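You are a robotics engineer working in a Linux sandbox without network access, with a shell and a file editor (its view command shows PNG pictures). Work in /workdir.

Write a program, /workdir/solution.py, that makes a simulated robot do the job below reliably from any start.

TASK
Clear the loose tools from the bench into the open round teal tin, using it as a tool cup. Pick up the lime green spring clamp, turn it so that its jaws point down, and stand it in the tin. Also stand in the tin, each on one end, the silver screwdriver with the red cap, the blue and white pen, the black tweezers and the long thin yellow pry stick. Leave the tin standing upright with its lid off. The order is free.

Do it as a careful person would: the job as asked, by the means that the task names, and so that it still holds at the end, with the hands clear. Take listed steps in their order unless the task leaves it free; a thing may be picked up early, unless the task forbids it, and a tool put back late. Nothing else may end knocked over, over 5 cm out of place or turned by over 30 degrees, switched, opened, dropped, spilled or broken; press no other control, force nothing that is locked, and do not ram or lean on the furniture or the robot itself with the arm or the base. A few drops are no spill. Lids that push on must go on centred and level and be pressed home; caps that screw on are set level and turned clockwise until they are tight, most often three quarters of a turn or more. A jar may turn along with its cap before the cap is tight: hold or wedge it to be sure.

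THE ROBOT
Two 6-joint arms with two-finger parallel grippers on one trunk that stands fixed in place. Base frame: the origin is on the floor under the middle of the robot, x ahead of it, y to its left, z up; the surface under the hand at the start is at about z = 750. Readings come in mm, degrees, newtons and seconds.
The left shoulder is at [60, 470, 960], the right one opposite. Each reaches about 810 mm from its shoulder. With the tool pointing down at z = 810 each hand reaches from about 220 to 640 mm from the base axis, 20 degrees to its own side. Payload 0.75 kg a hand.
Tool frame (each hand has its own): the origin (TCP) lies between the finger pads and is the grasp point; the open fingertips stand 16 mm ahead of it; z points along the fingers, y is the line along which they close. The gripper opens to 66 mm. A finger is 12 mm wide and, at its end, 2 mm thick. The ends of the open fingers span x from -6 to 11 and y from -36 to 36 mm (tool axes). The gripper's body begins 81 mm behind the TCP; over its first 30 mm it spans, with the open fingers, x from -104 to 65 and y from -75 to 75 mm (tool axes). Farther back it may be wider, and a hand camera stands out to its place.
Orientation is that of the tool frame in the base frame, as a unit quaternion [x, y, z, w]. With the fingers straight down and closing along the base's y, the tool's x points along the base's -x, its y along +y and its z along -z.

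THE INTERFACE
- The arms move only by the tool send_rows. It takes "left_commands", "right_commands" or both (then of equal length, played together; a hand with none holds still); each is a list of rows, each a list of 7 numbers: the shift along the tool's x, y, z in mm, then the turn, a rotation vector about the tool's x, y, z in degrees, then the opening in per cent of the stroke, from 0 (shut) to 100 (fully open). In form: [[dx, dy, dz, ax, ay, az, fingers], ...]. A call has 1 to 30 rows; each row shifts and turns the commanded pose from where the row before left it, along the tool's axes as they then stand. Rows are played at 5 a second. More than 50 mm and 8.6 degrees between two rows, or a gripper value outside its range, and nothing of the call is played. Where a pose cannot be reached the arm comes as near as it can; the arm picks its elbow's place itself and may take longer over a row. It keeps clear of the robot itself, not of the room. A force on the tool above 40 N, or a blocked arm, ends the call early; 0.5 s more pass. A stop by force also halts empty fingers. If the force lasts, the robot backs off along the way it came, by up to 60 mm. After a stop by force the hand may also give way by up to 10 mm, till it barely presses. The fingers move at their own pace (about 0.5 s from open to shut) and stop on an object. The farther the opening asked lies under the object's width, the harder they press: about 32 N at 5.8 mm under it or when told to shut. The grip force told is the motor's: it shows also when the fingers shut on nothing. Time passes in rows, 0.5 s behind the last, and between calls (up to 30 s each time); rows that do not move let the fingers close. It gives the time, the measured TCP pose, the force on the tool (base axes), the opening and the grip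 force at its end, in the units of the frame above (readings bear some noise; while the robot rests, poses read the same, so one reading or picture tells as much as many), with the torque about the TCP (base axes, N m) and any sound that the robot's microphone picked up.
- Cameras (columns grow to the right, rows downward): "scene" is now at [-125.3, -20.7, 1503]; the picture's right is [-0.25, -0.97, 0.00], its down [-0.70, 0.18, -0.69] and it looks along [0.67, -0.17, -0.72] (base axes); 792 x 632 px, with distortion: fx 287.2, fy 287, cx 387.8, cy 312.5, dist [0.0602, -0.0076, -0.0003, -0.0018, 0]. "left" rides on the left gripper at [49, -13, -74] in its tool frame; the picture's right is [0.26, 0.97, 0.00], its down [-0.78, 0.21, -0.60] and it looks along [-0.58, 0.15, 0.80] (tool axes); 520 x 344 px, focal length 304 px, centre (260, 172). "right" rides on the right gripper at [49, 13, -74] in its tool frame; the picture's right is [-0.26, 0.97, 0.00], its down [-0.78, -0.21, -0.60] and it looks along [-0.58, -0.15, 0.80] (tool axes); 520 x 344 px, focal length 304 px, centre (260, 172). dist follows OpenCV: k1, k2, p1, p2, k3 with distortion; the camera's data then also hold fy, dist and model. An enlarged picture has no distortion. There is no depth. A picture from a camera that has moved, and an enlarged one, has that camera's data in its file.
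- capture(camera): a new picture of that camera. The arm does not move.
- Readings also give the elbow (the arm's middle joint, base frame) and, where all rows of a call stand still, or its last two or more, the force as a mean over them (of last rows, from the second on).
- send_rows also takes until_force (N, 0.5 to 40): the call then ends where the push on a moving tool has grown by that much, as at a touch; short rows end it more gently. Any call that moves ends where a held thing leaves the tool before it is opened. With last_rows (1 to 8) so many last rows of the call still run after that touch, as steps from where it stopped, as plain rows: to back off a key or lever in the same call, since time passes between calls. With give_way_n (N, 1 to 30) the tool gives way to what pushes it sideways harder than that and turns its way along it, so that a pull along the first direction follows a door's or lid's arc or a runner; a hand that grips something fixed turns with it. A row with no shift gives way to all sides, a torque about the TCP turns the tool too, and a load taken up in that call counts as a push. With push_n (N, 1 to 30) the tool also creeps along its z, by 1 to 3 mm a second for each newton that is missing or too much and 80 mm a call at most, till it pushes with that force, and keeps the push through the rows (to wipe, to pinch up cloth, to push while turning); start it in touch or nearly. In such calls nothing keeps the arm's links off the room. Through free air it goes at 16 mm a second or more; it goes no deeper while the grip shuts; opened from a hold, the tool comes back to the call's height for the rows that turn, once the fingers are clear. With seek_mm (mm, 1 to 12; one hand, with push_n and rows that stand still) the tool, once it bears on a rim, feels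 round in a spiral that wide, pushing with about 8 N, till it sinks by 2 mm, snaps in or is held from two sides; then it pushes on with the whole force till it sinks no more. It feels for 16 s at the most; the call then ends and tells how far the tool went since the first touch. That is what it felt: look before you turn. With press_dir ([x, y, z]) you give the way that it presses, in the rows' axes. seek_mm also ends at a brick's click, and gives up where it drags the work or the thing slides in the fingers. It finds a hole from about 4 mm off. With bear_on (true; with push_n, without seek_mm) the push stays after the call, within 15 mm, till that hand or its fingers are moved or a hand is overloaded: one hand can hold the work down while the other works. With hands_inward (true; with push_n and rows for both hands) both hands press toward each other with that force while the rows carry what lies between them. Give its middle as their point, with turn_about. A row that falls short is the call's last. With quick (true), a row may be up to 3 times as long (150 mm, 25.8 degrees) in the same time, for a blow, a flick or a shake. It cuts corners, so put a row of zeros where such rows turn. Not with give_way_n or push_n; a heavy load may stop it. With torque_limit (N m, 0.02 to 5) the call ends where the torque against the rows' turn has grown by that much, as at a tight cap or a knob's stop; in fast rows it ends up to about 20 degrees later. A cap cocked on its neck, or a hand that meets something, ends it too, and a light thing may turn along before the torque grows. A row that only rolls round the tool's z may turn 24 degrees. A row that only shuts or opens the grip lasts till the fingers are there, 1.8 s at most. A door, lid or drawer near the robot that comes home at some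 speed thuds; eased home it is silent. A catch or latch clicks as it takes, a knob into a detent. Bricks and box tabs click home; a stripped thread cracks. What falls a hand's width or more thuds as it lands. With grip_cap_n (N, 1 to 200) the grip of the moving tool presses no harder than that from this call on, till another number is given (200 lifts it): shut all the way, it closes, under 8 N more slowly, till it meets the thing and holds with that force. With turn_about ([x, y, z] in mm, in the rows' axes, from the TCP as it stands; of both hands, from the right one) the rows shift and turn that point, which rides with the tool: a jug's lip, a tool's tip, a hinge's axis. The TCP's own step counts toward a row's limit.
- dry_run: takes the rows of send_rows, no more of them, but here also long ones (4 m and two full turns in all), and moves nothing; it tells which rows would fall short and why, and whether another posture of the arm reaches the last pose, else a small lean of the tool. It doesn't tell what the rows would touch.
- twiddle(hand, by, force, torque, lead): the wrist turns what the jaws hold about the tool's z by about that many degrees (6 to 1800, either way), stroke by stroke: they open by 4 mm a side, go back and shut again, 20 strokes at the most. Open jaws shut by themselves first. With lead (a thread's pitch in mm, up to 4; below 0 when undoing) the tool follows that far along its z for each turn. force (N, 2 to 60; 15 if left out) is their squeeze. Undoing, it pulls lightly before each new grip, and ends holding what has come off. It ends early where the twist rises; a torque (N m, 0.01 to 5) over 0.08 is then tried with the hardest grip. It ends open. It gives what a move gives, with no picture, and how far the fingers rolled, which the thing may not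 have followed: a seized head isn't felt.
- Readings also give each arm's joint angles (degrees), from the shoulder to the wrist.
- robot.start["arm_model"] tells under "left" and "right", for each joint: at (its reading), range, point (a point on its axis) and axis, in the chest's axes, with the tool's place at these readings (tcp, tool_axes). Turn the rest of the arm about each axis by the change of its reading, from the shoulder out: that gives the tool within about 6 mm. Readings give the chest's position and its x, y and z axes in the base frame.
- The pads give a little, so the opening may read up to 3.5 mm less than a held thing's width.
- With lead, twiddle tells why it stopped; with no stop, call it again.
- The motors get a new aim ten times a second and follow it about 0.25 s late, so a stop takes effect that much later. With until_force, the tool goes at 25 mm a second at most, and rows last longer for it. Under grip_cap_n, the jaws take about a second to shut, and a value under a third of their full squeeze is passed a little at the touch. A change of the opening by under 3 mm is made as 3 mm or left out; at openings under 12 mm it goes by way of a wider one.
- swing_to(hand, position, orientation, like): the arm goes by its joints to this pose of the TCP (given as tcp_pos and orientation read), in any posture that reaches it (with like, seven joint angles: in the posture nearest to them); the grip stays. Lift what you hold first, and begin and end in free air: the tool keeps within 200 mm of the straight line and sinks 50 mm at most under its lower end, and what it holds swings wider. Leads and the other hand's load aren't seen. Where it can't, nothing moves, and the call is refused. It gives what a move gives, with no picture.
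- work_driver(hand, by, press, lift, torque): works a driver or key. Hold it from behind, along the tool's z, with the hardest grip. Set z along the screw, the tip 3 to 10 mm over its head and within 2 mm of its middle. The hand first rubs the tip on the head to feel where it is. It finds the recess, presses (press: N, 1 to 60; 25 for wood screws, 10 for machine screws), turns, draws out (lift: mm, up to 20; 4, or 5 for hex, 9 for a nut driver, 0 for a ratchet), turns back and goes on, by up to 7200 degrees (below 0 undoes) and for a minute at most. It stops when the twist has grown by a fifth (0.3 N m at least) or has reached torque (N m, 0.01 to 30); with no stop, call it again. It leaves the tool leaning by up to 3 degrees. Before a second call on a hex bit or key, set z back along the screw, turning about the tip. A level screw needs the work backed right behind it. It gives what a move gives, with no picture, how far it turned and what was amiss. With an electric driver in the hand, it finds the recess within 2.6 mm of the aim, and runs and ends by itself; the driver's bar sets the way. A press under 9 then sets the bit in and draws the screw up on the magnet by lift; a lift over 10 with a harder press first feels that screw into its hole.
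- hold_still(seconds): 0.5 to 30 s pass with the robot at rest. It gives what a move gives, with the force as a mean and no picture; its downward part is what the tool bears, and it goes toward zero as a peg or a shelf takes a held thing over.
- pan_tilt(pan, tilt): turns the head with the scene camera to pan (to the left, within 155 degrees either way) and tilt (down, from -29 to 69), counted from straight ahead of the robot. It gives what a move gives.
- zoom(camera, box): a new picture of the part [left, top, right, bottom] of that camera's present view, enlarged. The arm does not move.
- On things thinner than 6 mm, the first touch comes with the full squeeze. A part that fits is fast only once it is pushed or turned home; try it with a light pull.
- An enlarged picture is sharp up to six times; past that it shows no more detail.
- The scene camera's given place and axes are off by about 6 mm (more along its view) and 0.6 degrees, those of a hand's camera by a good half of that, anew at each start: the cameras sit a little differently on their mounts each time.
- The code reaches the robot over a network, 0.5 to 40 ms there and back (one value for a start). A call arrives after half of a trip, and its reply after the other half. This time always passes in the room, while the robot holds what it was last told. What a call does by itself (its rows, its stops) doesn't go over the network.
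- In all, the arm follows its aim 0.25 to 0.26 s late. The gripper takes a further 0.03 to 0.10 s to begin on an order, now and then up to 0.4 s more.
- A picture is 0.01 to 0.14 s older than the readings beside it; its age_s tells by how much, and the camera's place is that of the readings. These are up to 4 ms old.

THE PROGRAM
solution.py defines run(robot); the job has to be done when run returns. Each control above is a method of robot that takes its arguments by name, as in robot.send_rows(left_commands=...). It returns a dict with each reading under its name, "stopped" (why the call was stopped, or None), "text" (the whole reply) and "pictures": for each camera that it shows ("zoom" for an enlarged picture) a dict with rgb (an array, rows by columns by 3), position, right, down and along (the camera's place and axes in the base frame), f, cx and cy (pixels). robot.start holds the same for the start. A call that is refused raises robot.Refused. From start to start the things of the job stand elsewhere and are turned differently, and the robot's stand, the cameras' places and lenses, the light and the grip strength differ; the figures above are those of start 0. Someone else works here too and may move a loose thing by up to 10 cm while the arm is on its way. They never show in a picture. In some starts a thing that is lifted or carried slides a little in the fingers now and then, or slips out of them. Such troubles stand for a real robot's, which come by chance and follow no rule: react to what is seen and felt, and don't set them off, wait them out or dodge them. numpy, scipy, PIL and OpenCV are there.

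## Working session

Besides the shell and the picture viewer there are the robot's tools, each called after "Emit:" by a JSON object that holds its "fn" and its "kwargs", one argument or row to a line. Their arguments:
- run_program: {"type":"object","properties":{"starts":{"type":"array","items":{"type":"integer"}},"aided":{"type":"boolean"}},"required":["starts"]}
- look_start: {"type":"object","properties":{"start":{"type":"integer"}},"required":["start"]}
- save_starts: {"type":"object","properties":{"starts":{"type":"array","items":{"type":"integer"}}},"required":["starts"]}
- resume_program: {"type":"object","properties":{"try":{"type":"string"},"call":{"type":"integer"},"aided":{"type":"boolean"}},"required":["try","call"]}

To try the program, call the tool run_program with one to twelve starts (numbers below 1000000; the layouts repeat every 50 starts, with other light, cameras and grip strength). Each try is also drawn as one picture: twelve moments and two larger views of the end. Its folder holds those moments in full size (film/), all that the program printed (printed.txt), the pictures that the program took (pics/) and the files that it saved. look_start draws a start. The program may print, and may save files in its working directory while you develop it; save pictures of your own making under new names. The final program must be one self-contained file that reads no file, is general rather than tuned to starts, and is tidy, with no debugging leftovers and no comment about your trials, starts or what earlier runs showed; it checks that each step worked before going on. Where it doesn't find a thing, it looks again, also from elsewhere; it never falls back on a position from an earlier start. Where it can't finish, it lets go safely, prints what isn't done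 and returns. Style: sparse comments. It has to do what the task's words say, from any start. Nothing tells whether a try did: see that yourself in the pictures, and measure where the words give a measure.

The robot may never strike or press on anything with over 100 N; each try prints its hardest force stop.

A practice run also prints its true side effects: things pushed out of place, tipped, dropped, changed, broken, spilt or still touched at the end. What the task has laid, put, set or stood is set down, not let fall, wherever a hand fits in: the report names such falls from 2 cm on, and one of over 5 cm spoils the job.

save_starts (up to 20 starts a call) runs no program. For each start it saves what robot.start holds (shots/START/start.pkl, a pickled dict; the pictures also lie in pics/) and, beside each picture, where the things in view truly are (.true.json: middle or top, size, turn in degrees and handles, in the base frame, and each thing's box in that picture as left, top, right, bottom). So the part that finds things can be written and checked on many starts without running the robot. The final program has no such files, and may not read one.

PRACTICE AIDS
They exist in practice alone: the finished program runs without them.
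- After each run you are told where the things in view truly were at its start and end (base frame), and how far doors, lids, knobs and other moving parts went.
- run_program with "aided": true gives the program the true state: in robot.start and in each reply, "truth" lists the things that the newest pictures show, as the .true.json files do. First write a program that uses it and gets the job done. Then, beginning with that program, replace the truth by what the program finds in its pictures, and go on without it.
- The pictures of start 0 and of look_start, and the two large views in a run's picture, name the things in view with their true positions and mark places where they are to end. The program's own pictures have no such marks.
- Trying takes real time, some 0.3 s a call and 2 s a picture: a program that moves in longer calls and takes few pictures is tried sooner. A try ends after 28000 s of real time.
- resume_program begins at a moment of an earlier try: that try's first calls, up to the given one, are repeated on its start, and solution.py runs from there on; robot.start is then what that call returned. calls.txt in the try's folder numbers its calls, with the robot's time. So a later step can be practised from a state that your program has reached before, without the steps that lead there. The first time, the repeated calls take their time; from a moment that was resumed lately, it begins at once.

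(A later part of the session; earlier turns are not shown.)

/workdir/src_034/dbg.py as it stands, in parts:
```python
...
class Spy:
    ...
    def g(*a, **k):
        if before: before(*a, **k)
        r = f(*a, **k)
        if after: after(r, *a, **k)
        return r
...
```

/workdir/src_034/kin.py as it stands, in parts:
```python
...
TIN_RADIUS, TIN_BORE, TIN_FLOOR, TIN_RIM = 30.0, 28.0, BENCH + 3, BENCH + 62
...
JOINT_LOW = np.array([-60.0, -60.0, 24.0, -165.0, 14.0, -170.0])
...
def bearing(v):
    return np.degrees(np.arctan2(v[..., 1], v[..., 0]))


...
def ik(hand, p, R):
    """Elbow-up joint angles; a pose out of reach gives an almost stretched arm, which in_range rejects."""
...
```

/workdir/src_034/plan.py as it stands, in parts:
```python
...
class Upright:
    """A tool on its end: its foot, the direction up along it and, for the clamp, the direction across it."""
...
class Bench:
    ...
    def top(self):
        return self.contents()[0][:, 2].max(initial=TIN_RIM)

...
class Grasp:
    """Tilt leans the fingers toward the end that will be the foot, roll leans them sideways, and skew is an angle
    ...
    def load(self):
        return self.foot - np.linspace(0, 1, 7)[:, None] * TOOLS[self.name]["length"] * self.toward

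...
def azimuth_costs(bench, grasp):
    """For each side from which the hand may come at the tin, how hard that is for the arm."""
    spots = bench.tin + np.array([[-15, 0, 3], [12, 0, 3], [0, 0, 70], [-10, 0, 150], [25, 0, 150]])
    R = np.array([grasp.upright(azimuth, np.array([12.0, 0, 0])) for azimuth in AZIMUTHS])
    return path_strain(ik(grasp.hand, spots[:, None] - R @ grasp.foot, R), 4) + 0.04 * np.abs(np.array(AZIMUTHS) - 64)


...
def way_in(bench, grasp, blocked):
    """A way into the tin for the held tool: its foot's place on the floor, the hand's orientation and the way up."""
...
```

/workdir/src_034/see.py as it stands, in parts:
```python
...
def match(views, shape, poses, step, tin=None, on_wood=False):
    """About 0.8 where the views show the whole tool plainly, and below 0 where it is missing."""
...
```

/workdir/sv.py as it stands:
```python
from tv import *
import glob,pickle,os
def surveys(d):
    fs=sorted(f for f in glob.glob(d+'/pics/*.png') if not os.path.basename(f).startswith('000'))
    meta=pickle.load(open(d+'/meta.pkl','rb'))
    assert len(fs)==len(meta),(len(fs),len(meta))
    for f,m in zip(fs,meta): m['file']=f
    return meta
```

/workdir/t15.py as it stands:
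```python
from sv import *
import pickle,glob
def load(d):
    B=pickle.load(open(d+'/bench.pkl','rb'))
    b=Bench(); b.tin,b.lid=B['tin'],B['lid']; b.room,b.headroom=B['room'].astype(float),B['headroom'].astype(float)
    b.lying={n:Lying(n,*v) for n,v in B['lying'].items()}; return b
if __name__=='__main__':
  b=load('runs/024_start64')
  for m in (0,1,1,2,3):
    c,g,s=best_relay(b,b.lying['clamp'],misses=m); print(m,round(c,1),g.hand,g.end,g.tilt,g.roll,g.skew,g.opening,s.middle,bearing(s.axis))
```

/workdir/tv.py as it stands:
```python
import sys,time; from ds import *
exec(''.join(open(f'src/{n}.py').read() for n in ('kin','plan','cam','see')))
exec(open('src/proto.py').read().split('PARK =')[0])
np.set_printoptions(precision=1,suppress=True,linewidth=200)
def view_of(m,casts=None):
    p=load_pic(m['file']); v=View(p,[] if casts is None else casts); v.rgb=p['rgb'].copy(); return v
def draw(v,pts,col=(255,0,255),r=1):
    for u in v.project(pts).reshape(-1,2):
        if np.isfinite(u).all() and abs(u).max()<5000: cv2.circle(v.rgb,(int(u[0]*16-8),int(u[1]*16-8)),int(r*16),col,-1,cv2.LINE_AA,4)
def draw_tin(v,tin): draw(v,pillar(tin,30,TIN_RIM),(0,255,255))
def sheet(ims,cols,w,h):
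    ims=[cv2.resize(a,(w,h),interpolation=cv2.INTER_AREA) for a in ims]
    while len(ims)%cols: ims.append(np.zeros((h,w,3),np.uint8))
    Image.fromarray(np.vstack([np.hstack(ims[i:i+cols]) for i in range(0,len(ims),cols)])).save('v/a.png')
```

View /workdir/v/a.png

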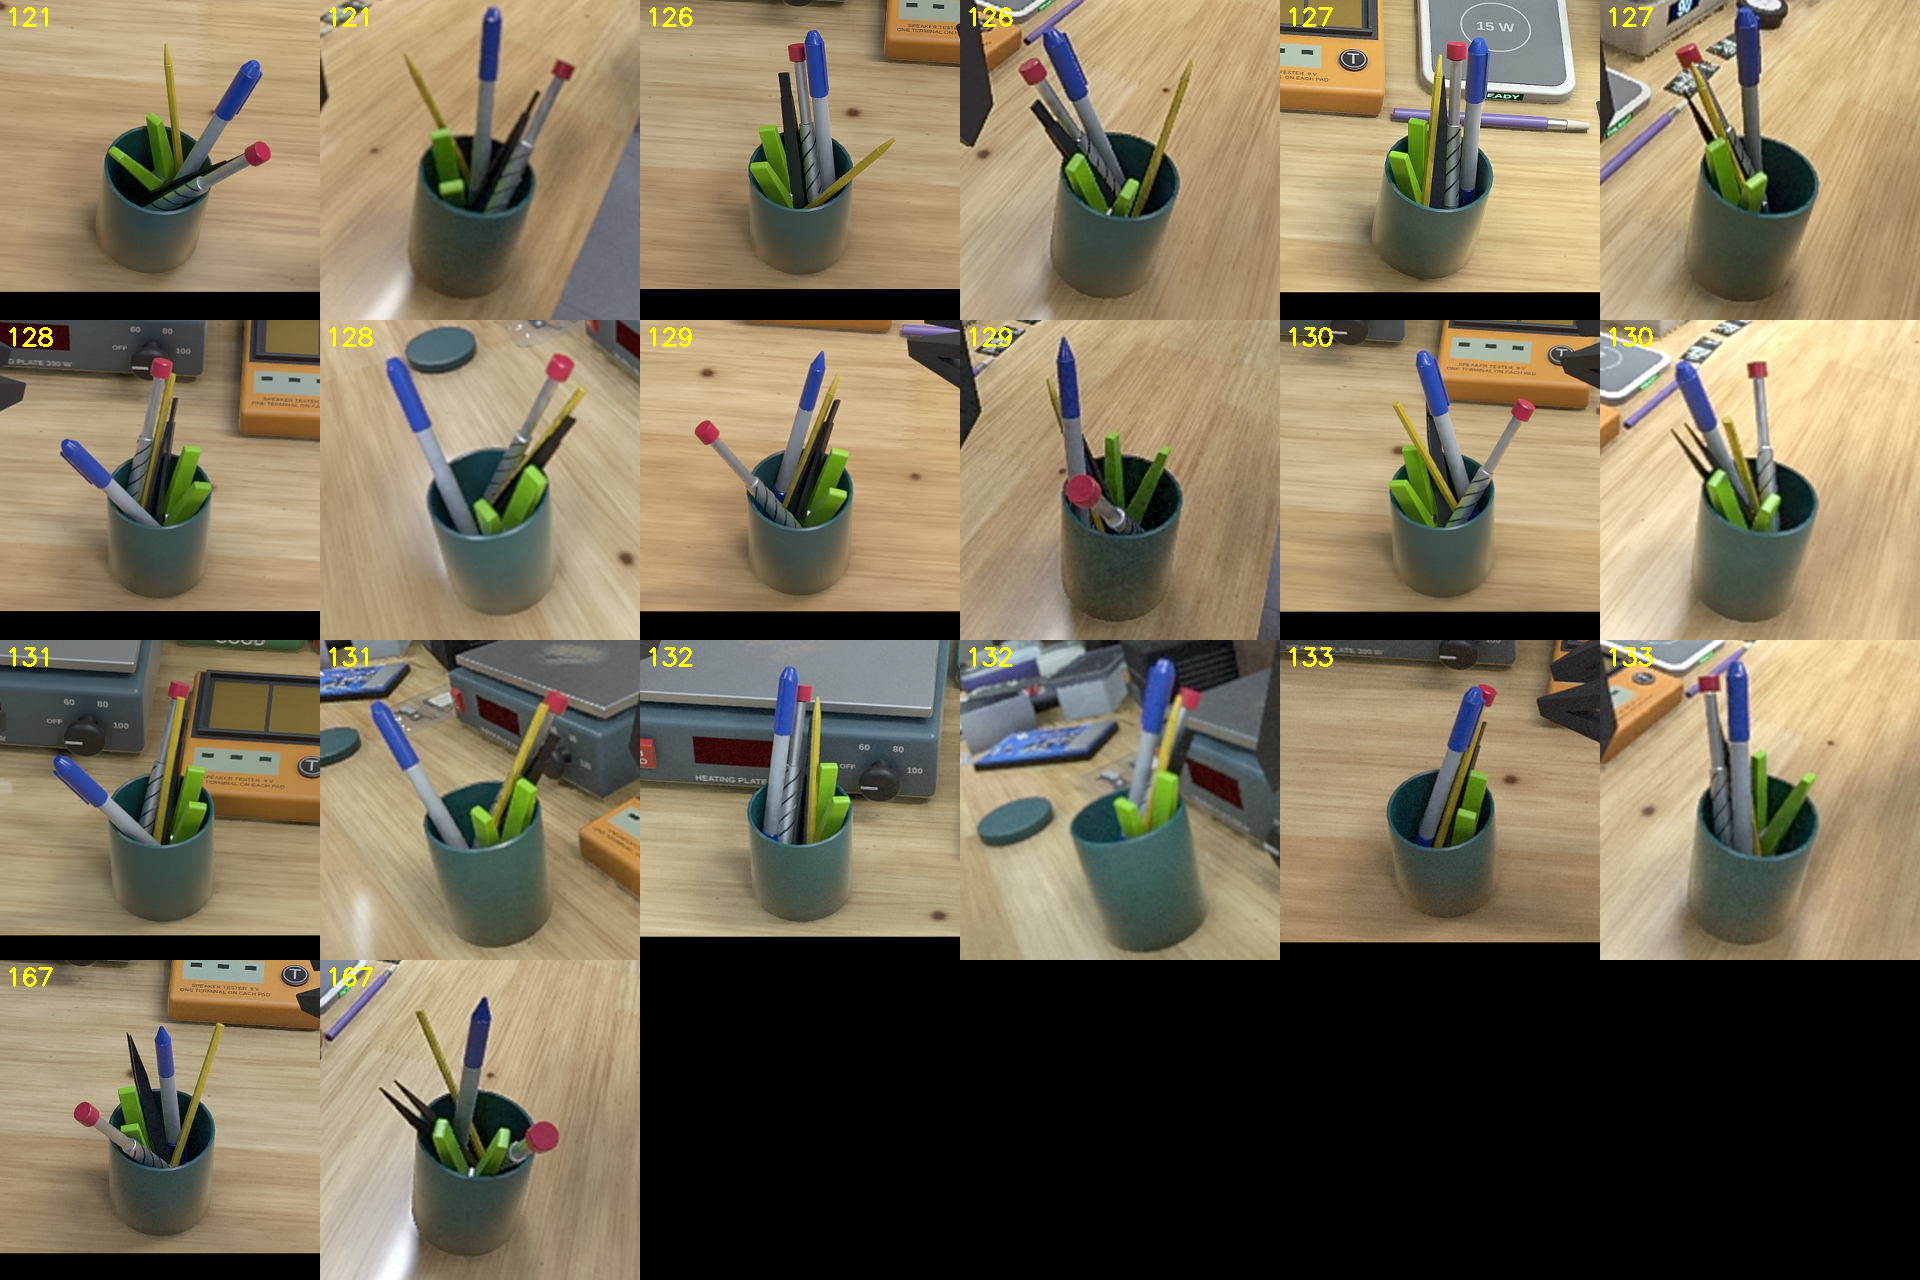

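```bash
cd /workdir && grep -v "TEXT" runs/037_start121/log.txt | cut -c1-170 | awk '$1>=95 && $1<=262'; awk '$1>=195 && $1<=222' runs/037_start121/trace.txt | cut -c1-140; python - <<'E'
import pickle
M=pickle.load(open('/workdir/runs/037_start121/meta.pkl','rb')); print([m['n'] for m in M if 160<m['n']<262])
E
```

```text
109   felt False [-0.6 1.1 -69.8] astray [-2.1 -2.1] force [-8.4 -6.4 7.0]
109   DOWN [-1.3 0.8 7.0]
115   align 0.73 tin 0.76 [351.5 -56.1] [-0.2 -0.6 0.9] [-4.6 17.9 3.4]
115     in clamp 0.91 [-4.1 -2.5 8.1] lean 19@76
120 SURVEY t=152 tin 0.78, tin 0.25, lid 0.39, lid 0.98, cla -1.00, twe 0.17, sti -1.00, scr 0.80, pen 0.85, cla -1.00, twe 0.83, sti 0.80, scr 0.16, pen 0.07 tin [351.4 
120 RELAY to [360.0 -220.0] 105.00
120 PICK screwdriver right [-1.0 25.6 -12.0 0.0 -28.0 6.1] aside 0 fix [3.6 21.7]
122   near 0.55 [-7.7 -4.5] 0.46
125   near 0.71 [1.2 -3.1] -0.13
133   felt True [2.4 -3.5 -15.5] astray [-0.2 -0.6] force [-10.7 -23.5 10.5]
138   felt True [0.2 0.6 -0.3] astray [0.5 0.8] force [-5.0 -8.5 12.2]
141   lifted 5.10 grip z 0.18
141   lay [370.2 -257.9 767.4]
141   tight route right -4.93 -4.93 36.90
149   felt True [-0.9 -0.4 -8.5] astray [-1.3 -0.4] force [-7.5 -2.6 11.0]
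156 SURVEY t=207 tin 0.77, tin 0.24, lid 0.40, lid 0.98, cla -0.13, twe 0.19, sti -1.00, scr 0.79, pen 0.85, cla -1.00, twe 0.83, sti 0.81, scr 0.04, pen 0.06 tin [349.6 
156 PICK tweezers left [-1.0 86.0 12.0 0.0 0.0 1.1] aside 0 fix [1.7 20.5]
158   near 0.49 [5.9 -4.0] -1.26
161   near 0.44 [1.2 1.0] -0.48
169   felt True [0.9 4.1 -13.6] astray [0.1 1.5] force [-22.4 20.7 9.0]
177   felt True [0.1 -0.1 -0.1] astray [0.6 0.5] force [3.8 -3.9 17.9]
180   lifted 3.90 grip z 2.22
184   align 0.77 tin 0.76 [349.5 -57.0] [-2.5 -0.5 3.8] [2.1 7.9 1.5]
184     in clamp 0.98 [-1.8 -2.2 5.1] lean 18@76
184   way [-5.0 -17.5] lean 5@15 az -46
187   held 0.52 [-15.5 10.4 -10.0] 4.0 deg tin 0.76
187   way [-5.0 -17.5] lean 5@15 az -46
191   held 0.53 [0.3 0.5 -0.3] 0.6 deg tin 0.74
224   felt True [4.4 -9.2 -96.5] astray [-8.0 41.1] force [-3.8 5.8 9.8]
224   DOWN [-13.6 23.5 -6.4]
231   align 0.74 tin 0.77 [355.1 -64.8] [-3.0 -1.7 5.4] [1.9 9.3 2.3]
231     in clamp 0.94 [6.1 -13.8 1.6] lean 23@96
231     in tweezers 0.08 [-16.9 -1.5 -0.0] lean 14@86
237 SURVEY t=294 tin 0.77, tin 0.25, lid 0.39, lid 0.98, cla -0.13, twe 0.75, sti -1.00, scr 0.79, pen 0.85, cla -1.00, twe 0.20, sti 0.80, scr 0.04, pen 0.07 tin [356.2 
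237 RELAY to [380.0 -320.0] -165.00
237 PICK tweezers right [1.0 22.4 0.0 4.0 14.0 2.5] aside 0 fix [2.8 19.6]
240   near 0.74 [5.0 -0.7] -0.81
243   near 0.76 [1.0 -2.0] 0.00
248   felt True [-0.3 -2.0 -14.7] astray [1.3 1.5] force [15.0 15.1 9.6]
253   felt True [0.4 1.0 -0.1] astray [2.6 1.0] force [15.8 17.1 13.7]
256   lifted 3.00 grip z 1.21
256   lay [350.0 -328.0 766.0]
256   tight route right 7.63 7.63 37.00
195 l feel<lower_in  p [356.6 -31.9 929.0] cmd-p [1.4 1.2 -1.4] F [-7.1 10.1 6.6] w 3.9/0 g 26 q [  59   26  111  175   30 -170]
196 l feel<lower_in  p [357.2 -32.1 928.8] cmd-p [0.6 1.4 -4.2] F [-6.5 8.7 7.7] w 3.9/0 g 26 q [  59   26  111  175   31 -170]
197 l feel<lower_in  p [357.3 -32.6 927.9] cmd-p [0.2 1.8 -6.3] F [-7.2 9.4 8.7] w 3.9/0 g 26 q [  59   26  111  175   32 -170]
198 l feel<lower_in  p [357.4 -32.5 921.2] cmd-p [-0.1 1.6 -2.6] F [-3.0 3.3 4.7] w 3.9/0 g 26 q [  59   27  111  175   32 -170]
199 l feel<lower_in  p [357.6 -32.4 918.2] cmd-p [-0.6 1.5 -2.5] F [-0.1 0.2 6.3] w 3.9/0 g 26 q [  59   28  111  176   32 -170]
200 l feel<lower_in  p [357.4 -32.6 915.2] cmd-p [-0.6 1.6 -2.5] F [-0.9 0.4 5.8] w 3.9/0 g 26 q [  59   28  111  176   33 -171]
201 l feel<lower_in  p [357.5 -32.4 911.7] cmd-p [-1.0 1.3 -2.0] F [0.2 0.0 5.6] w 3.9/0 g 26 q [  59   29  111  176   33 -170]
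202 l feel<lower_in  p [357.6 -32.3 908.5] cmd-p [-1.3 1.2 -1.8] F [-0.2 0.0 6.2] w 3.9/0 g 26 q [  58   29  111  175   34 -170]
203 l feel<lower_in  p [357.5 -32.3 906.4] cmd-p [-1.5 1.1 -2.7] F [-0.3 0.2 7.3] w 3.9/0 g 26 q [  59   29  111  176   34 -171]
204 l feel<lower_in  p [357.6 -32.5 904.6] cmd-p [-1.8 1.2 -3.9] F [0.4 0.4 6.5] w 3.9/0 g 26 q [  59   30  111  176   34 -171]
205 l feel<lower_in  p [357.5 -31.9 899.7] cmd-p [-2.0 0.6 -2.0] F [-1.8 3.9 6.5] w 3.9/0 g 26 q [  59   30  111  176   35 -171]
206 l feel<lower_in  p [357.9 -32.4 897.9] cmd-p [-2.6 1.0 -3.2] F [-4.2 9.3 8.9] w 3.9/0 g 26 q [  59   31  111  176   35 -171]
207 l feel<lower_in  p [358.2 -32.8 897.7] cmd-p [-3.2 1.3 -6.0] F [-2.1 5.5 8.2] w 3.9/0 g 26 q [  59   31  111  176   36 -171]
208 l feel<lower_in  p [357.2 -32.6 892.7] cmd-p [-2.5 1.1 -3.9] F [-3.5 3.7 5.2] w 3.9/0 g 26 q [  58   31  111  175   36 -170]
209 l feel<lower_in  p [356.6 -32.0 886.7] cmd-p [-2.1 0.4 -0.9] F [-4.3 4.6 6.4] w 3.9/0 g 26 q [  58   32  111  175   36 -171]
210 l feel<lower_in  p [356.7 -32.1 885.3] cmd-p [-2.5 0.4 -2.5] F [-1.6 2.9 6.5] w 3.9/0 g 26 q [  58   32  111  175   36 -170]
211 l feel<lower_in  p [356.4 -31.9 879.9] cmd-p [-2.4 0.2 -0.1] F [-2.4 6.4 7.2] w 3.9/0 g 26 q [  58   33  111  175   37 -171]
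212 l feel<lower_in  p [356.3 -31.7 877.2] cmd-p [-2.6 -0.1 -0.4] F [-5.0 6.6 7.3] w 3.9/0 g 26 q [  58   33  111  175   37 -170]
213 l feel<lower_in  p [356.5 -31.3 872.0] cmd-p [-3.0 -0.6 1.8] F [-5.1 9.0 7.1] w 3.9/0 g 26 q [  58   34  111  175   38 -171]
214 l feel<lower_in  p [356.5 -31.4 869.7] cmd-p [-3.3 -0.5 1.1] F [-4.6 9.0 7.6] w 3.9/0 g 27 q [  58   34  111  175   38 -171]
215 l feel<lower_in  p [356.2 -31.2 866.4] cmd-p [-3.2 -0.8 1.4] F [-4.7 9.5 7.1] w 3.9/0 g 26 q [  58   35  111  176   39 -171]
216 l feel<lower_in  p [356.0 -31.1 863.8] cmd-p [-3.3 -1.0 1.0] F [-4.2 8.5 6.3] w 3.9/0 g 26 q [  59   35  111  176   39 -171]
217 l feel<lower_in  p [355.9 -31.1 860.9] cmd-p [-3.4 -1.0 1.0] F [-3.2 9.7 8.6] w 3.9/0 g 26 q [  59   36  110  176   39 -171]
218 l feel<lower_in  p [355.7 -31.0 858.6] cmd-p [-3.5 -1.2 0.3] F [-3.6 8.2 7.4] w 3.9/0 g 26 q [  59   36  110  176   40 -171]
219 l feel<lower_in  p [355.5 -31.1 855.1] cmd-p [-3.5 -1.2 0.8] F [-5.2 9.0 8.7] w 3.9/0 g 26 q [  59   37  110  176   40 -171]
220 l feel<lower_in  p [356.1 -31.8 852.6] cmd-p [-4.4 -0.6 0.3] F [-5.5 9.6 7.7] w 3.9/0 g 27 q [  59   37  110  176   40 -171]
221 l feel<lower_in  p [356.0 -31.6 850.4] cmd-p [-4.5 -0.8 -0.5] F [-4.5 8.9 7.1] w 3.9/0 g 26 q [  59   37  110  176   41 -171]
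222 l feel<lower_in  p [356.5 -33.1 849.1] cmd-p [-5.3 0.6 -2.2] F [-5.9 9.2 8.9] w 3.9/0 g 26 q [  58   38  110  176   41 -171]
[161, 182, 184, 186, 187, 190, 191, 229, 231, 235, 236, 237, 240, 243]
```

```bash
cd /workdir && awk '$1>=178 && $1<=194' runs/037_start121/trace.txt | cut -c1-140;  awk '$1>=222 && $1<=230' runs/037_start121/trace.txt | cut -c1-140; grep -h "felt" runs/0{25,28,29,31,34,35,36,37}*/log.txt | python -c "
import sys,re,numpy as np
v=[]
for l in sys.stdin:
    m=re.search(r'felt \w+ \[(.*?)\] astray \[(.*?)\]',l); d=np.array(m[1].split(),float); a=np.array(m[2].split(),float); v.append((d[2]<-45,np.linalg.norm(a)))
v=np.array(v)
for k in (0,1): print(k,(v[:,0]==k).sum(),np.sort(v[v[:,0]==k,1])[-14:].round(1))
"; cat > t36.py <<'E'
import glob,re,numpy as np
for f in sorted(glob.glob('runs/03*/trace.txt')+glob.glob('runs/02[5-9]*/trace.txt')):
    bad=[]
    for l in open(f):
        m=re.match(r'\s*(\d+) (\w) (\S+).* q \[(.*?)\]',l)
        q=np.array(m[4].split(),float)
        if abs(q[3])>130 or q[4]<17 or abs(q[5])>166: bad.append((int(m[1]),m[2],m[3],q.astype(int).tolist()))
    if bad: print(f.split('/')[1],len(bad),bad[0],bad[-1])
E
python t36.py
```

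```text
178 l grip<pick      p [446.1 105.1 768.6] cmd-p [-1.3 1.0 -8.9] F [4.8 -4.4 10.9] w 16.1/16 g 0 q [44 59 49 -1 83 -6]
179 l grip<pick      p [444.3 103.2 768.6] cmd-p [0.5 2.9 -8.9] F [-14.4 13.7 7.6] w 3.9/0 g 26 q [44 59 49 -1 83 -6]
180 l line<pick      p [444.9 105.1 818.6] cmd-p [4.6 -4.0 20.9] F [0.8 -1.0 -7.6] w 3.9/0 g 26 q [44 55 48 -1 89 -6]
181 l travel<stand   p [342.5 28.7 955.4] cmd-p [-0.5 -1.0 -9.1] F [1.2 -1.8 5.8] w 3.9/0 g 26 q [  46   18  120  130   43 -138]
183 r travel<watch   p [316.3 -185.8 951.4] cmd-p [2.4 4.2 -3.0] F [-10.4 -9.4 -0.6] w 66.0/66 g 0 q [ 39   0 115  22  54 -52]
185 l line<hold_at   p [349.2 -19.3 947.6] cmd-p [3.7 -43.2 -3.3] F [-5.8 11.5 2.0] w 3.9/0 g 26 q [  59   22  114  175   30 -170]
188 l line<hold_at   p [350.5 -21.5 946.5] cmd-p [11.9 -45.5 8.1] F [-7.8 11.4 3.1] w 3.9/0 g 26 q [  59   22  113  175   30 -170]
189 l line<hold_at   p [351.6 -23.1 946.3] cmd-p [9.0 -44.2 -11.4] F [-6.7 11.2 1.7] w 3.9/0 g 26 q [  59   22  113  175   30 -170]
192 l line<hold_at   p [352.4 -25.0 945.2] cmd-p [8.5 -42.8 -4.9] F [-6.6 12.2 3.1] w 3.9/0 g 26 q [  59   23  113  175   30 -170]
193 l line<feel      p [353.2 -25.2 937.8] cmd-p [-1.7 1.7 -4.2] F [2.6 -1.6 5.8] w 3.9/0 g 26 q [  59   24  113  176   31 -170]
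194 l feel<lower_in  p [356.0 -30.6 930.2] cmd-p [2.3 0.0 0.4] F [-9.1 10.4 3.3] w 3.9/0 g 26 q [  59   26  111  175   31 -170]
222 l feel<lower_in  p [356.5 -33.1 849.1] cmd-p [-5.3 0.6 -2.2] F [-5.9 9.2 8.9] w 3.9/0 g 26 q [  58   38  110  176   41 -171]
223 l feel<lower_in  p [356.5 -33.4 849.0] cmd-p [-5.5 0.8 -5.1] F [-5.4 8.9 10.4] w 3.9/0 g 26 q [  58   38  110  175   42 -171]
224 l feel<lower_in  p [356.8 -34.2 848.7] cmd-p [-6.1 1.6 -7.8] F [-3.8 5.8 9.8] w 3.9/0 g 26 q [  58   38  109  175   42 -171]
225 l grip<stand     p [357.0 -33.9 848.6] cmd-p [-6.3 1.3 2.3] F [3.0 -2.9 -3.9] w 3.9/0 g 26 q [  58   38  109  176   42 -171]
226 l grip<stand     p [356.6 -33.3 846.5] cmd-p [-5.9 0.7 4.4] F [4.2 -4.5 -3.6] w 21.9/22 g 0 q [  59   38  110  176   41 -171]
227 l line<stand     p [344.1 -9.3 873.5] cmd-p [-0.6 2.1 16.4] F [5.0 -10.4 -12.1] w 21.9/22 g 0 q [  58   31  117  175   41 -171]
228 l line<stand     p [324.6 28.5 911.9] cmd-p [-1.9 2.5 12.7] F [5.0 -10.2 -11.1] w 21.9/22 g 0 q [  58   20  127  174   39 -170]
230 r travel<watch   p [333.4 -196.9 956.7] cmd-p [1.2 1.2 -2.8] F [-11.5 -7.7 -3.2] w 66.0/66 g 0 q [ 35   1 113  23  56 -55]
0 898 [4.3 4.4 4.5 4.5 4.7 4.8 4.9 5.  5.1 5.1 5.1 5.8 6.4 9.4]
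1 289 [ 3.9  4.   4.   4.1  4.2  4.2  4.2  4.3  4.3  4.5  4.5  4.6  5.8 41.9]
025_start14 12 (398, 'l', 'feel<lower_in', [29, 34, 105, 131, 42, -146]) (409, 'l', 'grip<stand', [29, 38, 104, 133, 45, -149])
025_start21 136 (160, 'l', 'line<hold_at', [52, 27, 105, 145, 33, -144]) (404, 'r', 'line<stand', [37, 7, 141, 144, 47, -148])
025_start22 71 (107, 'l', 'line<pick', [25, 40, 84, -4, 43, 169]) (417, 'r', 'feel<lower_in', [31, 37, 103, 131, 46, -131])
025_start24 12 (385, 'l', 'line<pick', [60, 53, 60, 4, 49, 167]) (398, 'l', 'line<pick', [61, 51, 59, 3, 53, 168])
025_start25 23 (348, 'l', 'feel<lower_in', [40, 34, 99, 131, 39, -143]) (370, 'l', 'line<stand', [38, 33, 107, 134, 45, -149])
026_start25 4 (4, 'l', 'grip<experiment', [40, 40, 99, 137, 44, -151]) (13, 'l', 'line<experiment', [38, 35, 104, 132, 43, -147])
027_start25 6 (2, 'l', 'grip<experiment', [40, 40, 100, 137, 44, -151]) (17, 'l', 'line<experiment', [36, 35, 110, 132, 49, -151])
028_start20 24 (344, 'l', 'feel<lower_in', [25, 26, 119, 131, 52, -140]) (367, 'l', 'line<stand', [24, 28, 125, 133, 58, -146])
028_start25 56 (247, 'l', 'feel<lower_in', [40, 42, 96, 131, 40, -143]) (392, 'r', 'line<stand', [39, 25, 119, 150, 50, -155])
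029_start26 36 (122, 'l', 'line<hold_at', [38, 23, 112, 134, 34, -141]) (189, 'l', 'line<hold_at', [42, 13, 125, 151, 42, -157])
029_start29 47 (281, 'l', 'line<hold_at', [39, 11, 124, 147, 44, -151]) (390, 'r', 'line<stand', [43, 39, 97, 131, 46, -145])
029_start30 48 (228, 'l', 'feel<lower_in', [27, 38, 105, 131, 52, -132]) (375, 'r', 'line<stand', [39, 35, 100, 132, 44, -136])
029_start33 21 (242, 'l', 'feel<lower_in', [26, 16, 132, 131, 47, -148]) (262, 'l', 'line<stand', [23, 16, 137, 131, 51, -151])
031_start101 39 (100, 'l', 'line<hold_at', [34, 18, 120, 136, 39, -149]) (341, 'r', 'line<hold_at', [47, 24, 102, 140, 37, -143])
031_start106 87 (149, 'l', 'feel<lower_in', [39, 29, 108, 132, 41, -141]) (384, 'r', 'grip<stand', [44, 40, 102, 134, 48, -147])
031_start107 41 (12, 'r', 'line<pick', [31, 47, 70, 0, 64, 167]) (334, 'l', 'line<pick', [50, 27, 102, -3, 39, -170])
031_start108 15 (9, 'r', 'line<pick', [29, 59, 47, 2, 63, 169]) (24, 'r', 'line<pick', [29, 58, 43, 2, 69, 169])
034_start112 23 (462, 'l', 'travel<pick', [60, 51, 59, 4, 52, 167]) (523, 'r', 'line<pick', [47, 40, 78, 7, 52, 170])
034_start113 38 (187, 'l', 'line<hold_at', [36, 17, 120, 132, 35, -135]) (437, 'l', 'grip<stand', [33, 30, 117, 132, 51, -147])
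034_start117 2 (463, 'r', 'travel<stand', [42, 21, 115, 146, 50, -148]) (467, 'r', 'line<hold_at', [45, 30, 98, 145, 42, -150])
036_start119 75 (21, 'r', 'line<pick', [29, 45, 73, -3, 50, -167]) (421, 'r', 'line<stand', [33, 24, 116, 131, 49, -144])
036_start120 11 (343, 'l', 'feel<lower_in', [25, 29, 118, 131, 50, -141]) (353, 'l', 'grip<stand', [25, 33, 118, 133, 52, -144])
036_start121 97 (95, 'l', 'travel<stand', [48, 20, 120, 135, 44, -142]) (353, 'r', 'line<stand', [35, 6, 149, 148, 53, -162])
036_start122 31 (376, 'r', 'line<hold_at', [36, 12, 117, 135, 36, -141]) (411, 'r', 'line<stand', [27, 20, 128, 135, 53, -145])
036_start124 2 (413, 'l', 'travel<pick', [60, 51, 60, 4, 52, 167]) (433, 'l', 'line<pick', [60, 51, 60, 2, 52, 167])
036_start125 25 (221, 'l', 'feel<lower_in', [40, 32, 102, 131, 38, -143]) (357, 'r', 'line<hold_at', [42, 20, 106, 141, 31, -144])
036_start160 1 (232, 'l', 'feel<lower_in', [34, 37, 107, 131, 49, -145]) (232, 'l', 'feel<lower_in', [34, 37, 107, 131, 49, -145])
036_start162 43 (310, 'l', 'line<hold_at', [26, 21, 119, 131, 47, -147]) (375, 'l', 'line<stand', [22, 28, 126, 133, 56, -155])
037_start121 116 (76, 'r', 'travel<stand', [36, 9, 139, 131, 46, -145]) (522, 'r', 'line<hold_at', [53, -3, 133, 174, 23, -174])
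037_start129 33 (283, 'l', 'line<hold_at', [41, 10, 122, 145, 35, -150]) (386, 'r', 'feel<lower_in', [43, 47, 87, 131, 46, -142])
037_start130 35 (135, 'l', 'feel<lower_in', [32, 31, 104, 131, 39, -140]) (232, 'l', 'grip<stand', [32, 37, 104, 131, 43, -138])
037_start131 1 (439, 'l', 'feel<lower_in', [21, 43, 101, 131, 57, -146]) (439, 'l', 'feel<lower_in', [21, 43, 101, 131, 57, -146])
037_start133 16 (164, 'l', 'feel<lower_in', [25, 24, 127, 131, 50, -150]) (179, 'l', 'grip<stand', [25, 30, 127, 135, 54, -156])
037_start167 34 (152, 'l', 'line<hold_at', [43, 21, 115, 149, 34, -154]) (189, 'l', 'line<stand', [30, 23, 127, 132, 57, -150])
```

```bash
cd /workdir && cat > t37.py <<'E'
from sv import *
from t15 import load
d='runs/037_start121'; M=surveys(d); b=load(d)
def at(n):
    m=[m for m in M if m['n']==n][0]; b.standing={}
    for f in m['fits']:
        if f['tag']=='standing':
            t=f['tool']; b.standing[t['name']]=Upright(t['name'],t['end'],t['foot'],t['rise'],t['across']); b.tin=f['tin']
def tell(g):
    print(azimuth_costs(b,g))
    fl,R,rise=way_in(b,g,[])
    print((fl-b.tin)[:2],np.degrees(np.arccos(rise[2])).round(),bearing(rise).round(),bearing(R[:,2]).round())
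    print(ik(g.hand,fl-R@g.foot+np.linspace(0,b.top()+30-TIN_FLOOR,4)[:,None]*rise,R).round())
for low in (-165,-90):
    JOINT_LOW[3]=low
    at(184); tell(Grasp('left','tweezers',-1,86,0,12))
    n=[m['n'] for m in M if 500<m['n']<523 and any(f['tag']=='standing' for f in m.get('fits',[]))][0]
    at(n); tell(Grasp('right','pen',1,116,0,12))
E
python t37.py; awk '$1>=490 && $1<=560' runs/037_start121/log.txt | cut -c1-120;  awk '$1>=515 && $1<=530' runs/037_start121/trace.txt | cut -c1-140
```

```text
[105.9 119.8 115.5   2.3   0.5   0.8]
[-15.   5.] 10.0 -90.0 -43.0
[[  72.   40.  103. -135.   41.  146.]
 [  73.   36.  102. -130.   38.  140.]
 [  73.   32.  100. -124.   34.  132.]
 [  73.   29.   98. -116.   32.  123.]]
[125.9 118.4   2.3   0.2   0.5   0.8]
[-17.5  -2.5] 5.0 90.0 44.0
[[  64.   26.  132. -155.   53.  167.]
 [  65.   17.  131. -152.   45.  161.]
 [  65.    9.  129. -145.   37.  153.]
 [  65.    3.  125. -135.   30.  141.]]
[171.7 194.8 115.5   2.3   0.5   0.8]
[-17.5  -5. ] 10.0 -45.0 -86.0
[[  52.   42.   99.  127.   41. -140.]
 [  52.   38.   98.  121.   38. -134.]
 [  52.   34.   96.  115.   35. -126.]
 [  52.   31.   93.  107.   34. -116.]]
[200.9 118.4   2.3   0.2   0.5   0.8]
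[-17.5  -5. ] 15.0 75.0 85.0
[[  42.   25.  118.  113.   41. -140.]
 [  43.   20.  115.  104.   38. -127.]
 [  44.   16.  111.   94.   36. -113.]
 [  45.   13.  105.   82.   35.  -98.]]
494 SURVEY t=589 tin 0.68, tin 0.25, lid 0.37, lid 0.97, cla -1.00, twe 0.17, sti -1.00, scr -0.00, pen 0.85, cla -1.00,
494 PICK pen right [1.0 116.0 12.0 0.0 -12.0 0.8] aside 0 fix [3.9 18.7]
496   near 0.42 [6.4 2.0] -2.59
499   near 0.41 [-1.0 -2.1] -0.62
502   near 0.40 [0.2 -0.9] -0.20
507   felt True [-1.5 -1.3 -14.4] astray [-2.1 0.7] force [-22.1 -5.6 10.3]
513   felt True [0.8 0.1 -1.2] astray [-0.0 0.6] force [-9.8 -2.4 15.0]
516   lifted 9.40 grip z 2.72
521   align 0.71 tin 0.65 [353.9 -65.6] [0.7 -1.0 -0.0] [-3.3 11.6 5.4]
521     in clamp 0.91 [21.9 -10.1 15.4] lean 23@118
521     in tweezers 0.29 [-1.5 23.8 2.8] lean 36@-88
521     in stick 0.27 [-20.4 -14.6 3.1] lean 33@-1
521     in screwdriver 0.34 [-11.8 18.9 6.2] lean 33@-92
521   way [-17.5 0.0] lean 5@90 az 44
522 TEXT right hand out of reach, approached as far as the arm can: row 4 (row 4: joint 4, 6 at its end (1 is at the sho
524   held 0.35 [-5.5 19.4 10.7] 2.4 deg tin 0.67
524   way [-5.0 -2.5] lean 15@-45 az 85
528   held 0.52 [-5.5 0.7 -11.0] 2.8 deg tin 0.68
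554   felt True [-14.7 10.8 -69.0] astray [-0.7 1.3] force [-8.9 -5.5 12.7]
554   DOWN [-4.8 -2.1 4.8]
560   align 0.69 tin 0.64 [357.0 -65.6] [0.4 0.3 1.4] [-2.9 9.7 3.6]
560     in clamp 0.92 [21.2 -11.1 12.3] lean 24@116
560     in tweezers 0.29 [0.7 24.0 -1.4] lean 37@-98
560     in stick 0.19 [-11.9 -23.7 3.0] lean 31@23
560     in screwdriver 0.34 [-11.3 19.8 2.7] lean 33@-96
560     in pen 0.37 [-6.9 -3.7 0.4] lean 21@-52
515 r grip<pick      p [487.9 -306.6 769.1] cmd-p [-0.5 -5.7 -2.7] F [-4.5 -0.7 3.6] w 9.4/0 g 26 q [16 38 93 15 50 84]
516 r line<pick      p [487.1 -303.1 816.5] cmd-p [5.2 -1.4 17.3] F [-1.2 -0.5 -10.0] w 9.4/0 g 26 q [16 32 92 15 57 85]
517 r travel<stand   p [351.5 -138.9 1008.9] cmd-p [-10.1 -8.5 12.4] F [14.5 6.0 -4.6] w 9.4/0 g 26 q [  31   -2  131  106   43 -104]
518 r travel<stand   p [344.5 -145.6 1017.4] cmd-p [-3.1 -1.8 3.9] F [13.6 6.2 -5.2] w 9.4/0 g 26 q [  33   -5  135  116   41 -125]
520 l travel<watch   p [321.3 52.2 945.9] cmd-p [1.4 -6.0 -1.4] F [-7.8 12.2 0.2] w 66.0/66 g 0 q [ 52  18  91  17  55 -35]
522 r line<hold_at   p [332.5 -89.7 1014.0] cmd-p [-3.8 41.3 -0.3] F [-6.6 -11.2 0.2] w 9.4/0 g 26 q [  53   -3  133  174   23 -174]
525 r line<hold_at   p [412.8 -137.4 986.8] cmd-p [0.2 -3.7 -1.1] F [-12.2 -3.3 3.6] w 9.4/0 g 26 q [  22   21  118  109   72 -127]
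526 r line<hold_at   p [401.9 -126.6 936.3] cmd-p [-3.6 -3.5 -5.5] F [3.5 -0.1 5.3] w 9.4/0 g 26 q [  24   29  119  114   75 -137]
529 r line<hold_at   p [405.4 -126.0 935.2] cmd-p [1.3 -3.3 -2.5] F [-11.1 -5.1 4.3] w 9.4/0 g 26 q [  24   29  118  113   74 -137]
530 r line<feel      p [403.7 -122.1 931.1] cmd-p [-0.4 -2.7 -0.4] F [-7.9 -4.1 6.8] w 9.4/0 g 26 q [  24   30  118  114   74 -137]
```

```bash
cd /workdir && ls && wc -l src/*.py && cat build.sh && cat src/kin.py
```

```text
__pycache__
build.sh
chk.py
ds.py
ed.py
ev.py
fe.py
final_030.py
lay.py
lg.sh
log.txt
mont.py
mv.py
mv2.py
ok.py
ortho.py
pics
plat.py
runs
shots
show.py
solution.py
src
src_025
src_029
src_034
start0
sv.py
t1.py
t10.py
t11.py
t12.py
t13.py
t14.py
t15.py
t16.py
t17.py
t18.py
t19.py
t2.py
t20.py
t21.py
t22.py
t23.py
t24.py
t25.py
t26.py
t27.py
t28.py
t29.py
t3.py
t30.py
t31.py
t32.py
t33.py
t34.py
t35.py
t36.py
t37.py
t4.py
t5.py
t6.py
t7.py
t8.py
t9.py
tc.py
tplan.py
tplan2.py
trace.txt
tt.py
tv.py
v
    99 src/arm.py
   133 src/cam.py
    88 src/cam_old.py
   104 src/dbg.py
    21 src/exp.py
    31 src/inject.py
    13 src/inject2.py
   377 src/job.py
   131 src/kin.py
   420 src/plan.py
   366 src/plan_old.py
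   171 src/proto.py
   344 src/see.py
    41 src/t1.py
    51 src/t2.py
  2390 total
#!/bin/sh
cd /workdir; cat src/kin.py src/plan.py src/arm.py src/cam.py src/see.py src/job.py > solution.py
[ "$1" = final ] || cat src/dbg.py >> solution.py
python -m pyflakes solution.py 2>/dev/null; python -m py_compile solution.py
import itertools

import cv2
import numpy as np
from scipy import ndimage
from scipy.spatial.transform import Rotation

# Lengths are in mm and angles in degrees, in the base frame unless noted.
BENCH = 750.0
UP = np.array([0.0, 0.0, 1.0])
TIN_RADIUS, TIN_BORE, TIN_FLOOR, TIN_RIM = 30.0, 28.0, BENCH + 3, BENCH + 62
LID_RADIUS, LID_TOP = 32.5, BENCH + 11

SIDE = {"left": -1.0, "right": 1.0}
SHOULDER = {"left": np.array([60.0, 470.0, 960.0]), "right": np.array([60.0, -470.0, 960.0])}
UPPER_ARM, FOREARM, HAND, CRANK = 305.94, 300.0, 200.0, 11.31
JOINT_LOW = np.array([-60.0, -60.0, 24.0, -165.0, 14.0, -170.0])
JOINT_HIGH = np.array([110.0, 66.0, 160.0, 165.0, 120.0, 170.0])
FINGERTIP = np.array([2.5, 0.0, 16.0])
PARK = np.array([-4.0, -28.0, 128.0, 0.0, 70.0, 0.0])
RANDOM = np.random.default_rng(0)


# ---------------------------------------------------------------- geometry

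def unit(v):
    v = np.asarray(v, float)
    return v / np.linalg.norm(v, axis=-1, keepdims=True)


def heading(deg):
    a = np.radians(deg)
    return np.stack([np.cos(a), np.sin(a), np.zeros_like(a)], -1)


def bearing(v):
    return np.degrees(np.arctan2(v[..., 1], v[..., 0]))


def wrap(deg):
    return (deg + 180) % 360 - 180


def turn(axis, deg):
    """Rotation matrices about a coordinate axis; deg may be an array."""
    a = np.radians(np.asarray(deg, float))
    i = "xyz".index(axis)
    j, k = (i + 1) % 3, (i + 2) % 3
    R = np.zeros(a.shape + (3, 3))
    R[..., i, i] = 1
    R[..., j, j] = R[..., k, k] = np.cos(a)
    R[..., k, j] = np.sin(a)
    R[..., j, k] = -np.sin(a)
    return R


def spin(rotvec_deg):
    return Rotation.from_rotvec(np.radians(rotvec_deg)).as_matrix()


def spin_of(R):
    return np.degrees(Rotation.from_matrix(R).as_rotvec())


def aligning(a, b):
    """The shortest rotation that takes direction a to direction b."""
    a, b = unit(a), unit(b)
    axis = np.cross(a, b)
    sine = np.linalg.norm(axis)
    return spin(axis / max(sine, 1e-9) * np.degrees(np.arctan2(sine, a @ b)))


def arm_frames(hand, q):
    """Elbow, wrist, TCP and tool orientation at the joint angles q."""
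    q, s = np.asarray(q, float), SIDE[hand]
    yaw = turn("z", s * q[..., 0])
    fore = yaw @ turn("y", q[..., 1] + q[..., 2])
    R = fore @ turn("z", s * q[..., 3]) @ turn("y", q[..., 4]) @ turn("z", s * q[..., 5])
    elbow = SHOULDER[hand] + UPPER_ARM * (yaw @ turn("y", q[..., 1] + CRANK))[..., 2]
    wrist = elbow + FOREARM * fore[..., 2]
    return elbow, wrist, wrist + HAND * R[..., 2], R


def fk(hand, q):
    return arm_frames(hand, q)[2:]


def ik(hand, p, R):
    """Elbow-up joint angles; a pose out of reach gives an almost stretched arm, which in_range rejects."""
    s = SIDE[hand]
    w = p - HAND * R[..., 2] - SHOULDER[hand]
    far = np.linalg.norm(w, axis=-1)
    d = np.clip(far, 50, UPPER_ARM + FOREARM - 2.2)
    az = bearing(w)
    lift = np.degrees(np.arccos(w[..., 2] / far) - np.arccos((UPPER_ARM**2 + d * d - FOREARM**2) / (2 * UPPER_ARM * d)))
    bend = np.degrees(np.arccos((d * d - UPPER_ARM**2 - FOREARM**2) / (2 * UPPER_ARM * FOREARM)))
    M = np.swapaxes(turn("z", az) @ turn("y", lift + bend), -1, -2) @ R
    roll = np.degrees(np.arctan2(M[..., 1, 2], M[..., 0, 2]))
    pitch = np.degrees(np.arccos(np.clip(M[..., 2, 2], -1, 1)))
    twist = np.degrees(np.arctan2(M[..., 2, 1], -M[..., 2, 0]))
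    return np.stack([s * az, lift - CRANK, bend + CRANK, s * roll, pitch, s * twist], -1)


def overreach(q, margin=0.0):
    return np.maximum(0, np.maximum(JOINT_LOW - q, q - JOINT_HIGH) + margin).sum(-1)


def in_range(q, margin=0.0):
    return overreach(q, margin) == 0


def hand_boxes(opening):
    """Boxes round the fingers and round the gripper's body: rows of x from, x to, half width, z from, z to."""
    h = opening / 2
    fingers = [(-5, 9, h + 4, 10, 16), (-9, 11, h + 8, 2, 10), (-14, 13, h + 14, -12, 2),
               (-18, 16, h + 21, -25, -12), (-22, 20, h + 27, -40, -25), (-30, 31, h + 32, -81, -40)]
    body = [(-28, 28, 75, -111, -81), (30, 68, 10, -110, -88), (-108, -30, 22, -138, -96), (-32, 32, 36, -235, -111)]
    return np.array(fingers, float), np.array(body, float)


def box_points(boxes):
    return np.array([(x, y, z) for x0, x1, half, z0, z1 in boxes for x in (x0, x1) for z in (z0, z1)
                     for y in np.linspace(-half, half, 2 + int(half / 22))])


def box_gap(boxes, points):
    """Distance of points, given in the tool frame, from the nearest box."""
    x, y, z = (points[..., i, None] for i in range(3))
    x0, x1, half, z0, z1 = boxes.T
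    outside = np.stack([np.maximum(x0 - x, x - x1), np.abs(y) - half, np.maximum(z0 - z, z - z1)])
    return (np.linalg.norm(np.maximum(outside, 0), axis=0) + np.minimum(outside.max(0), 0)).min(-1)
```

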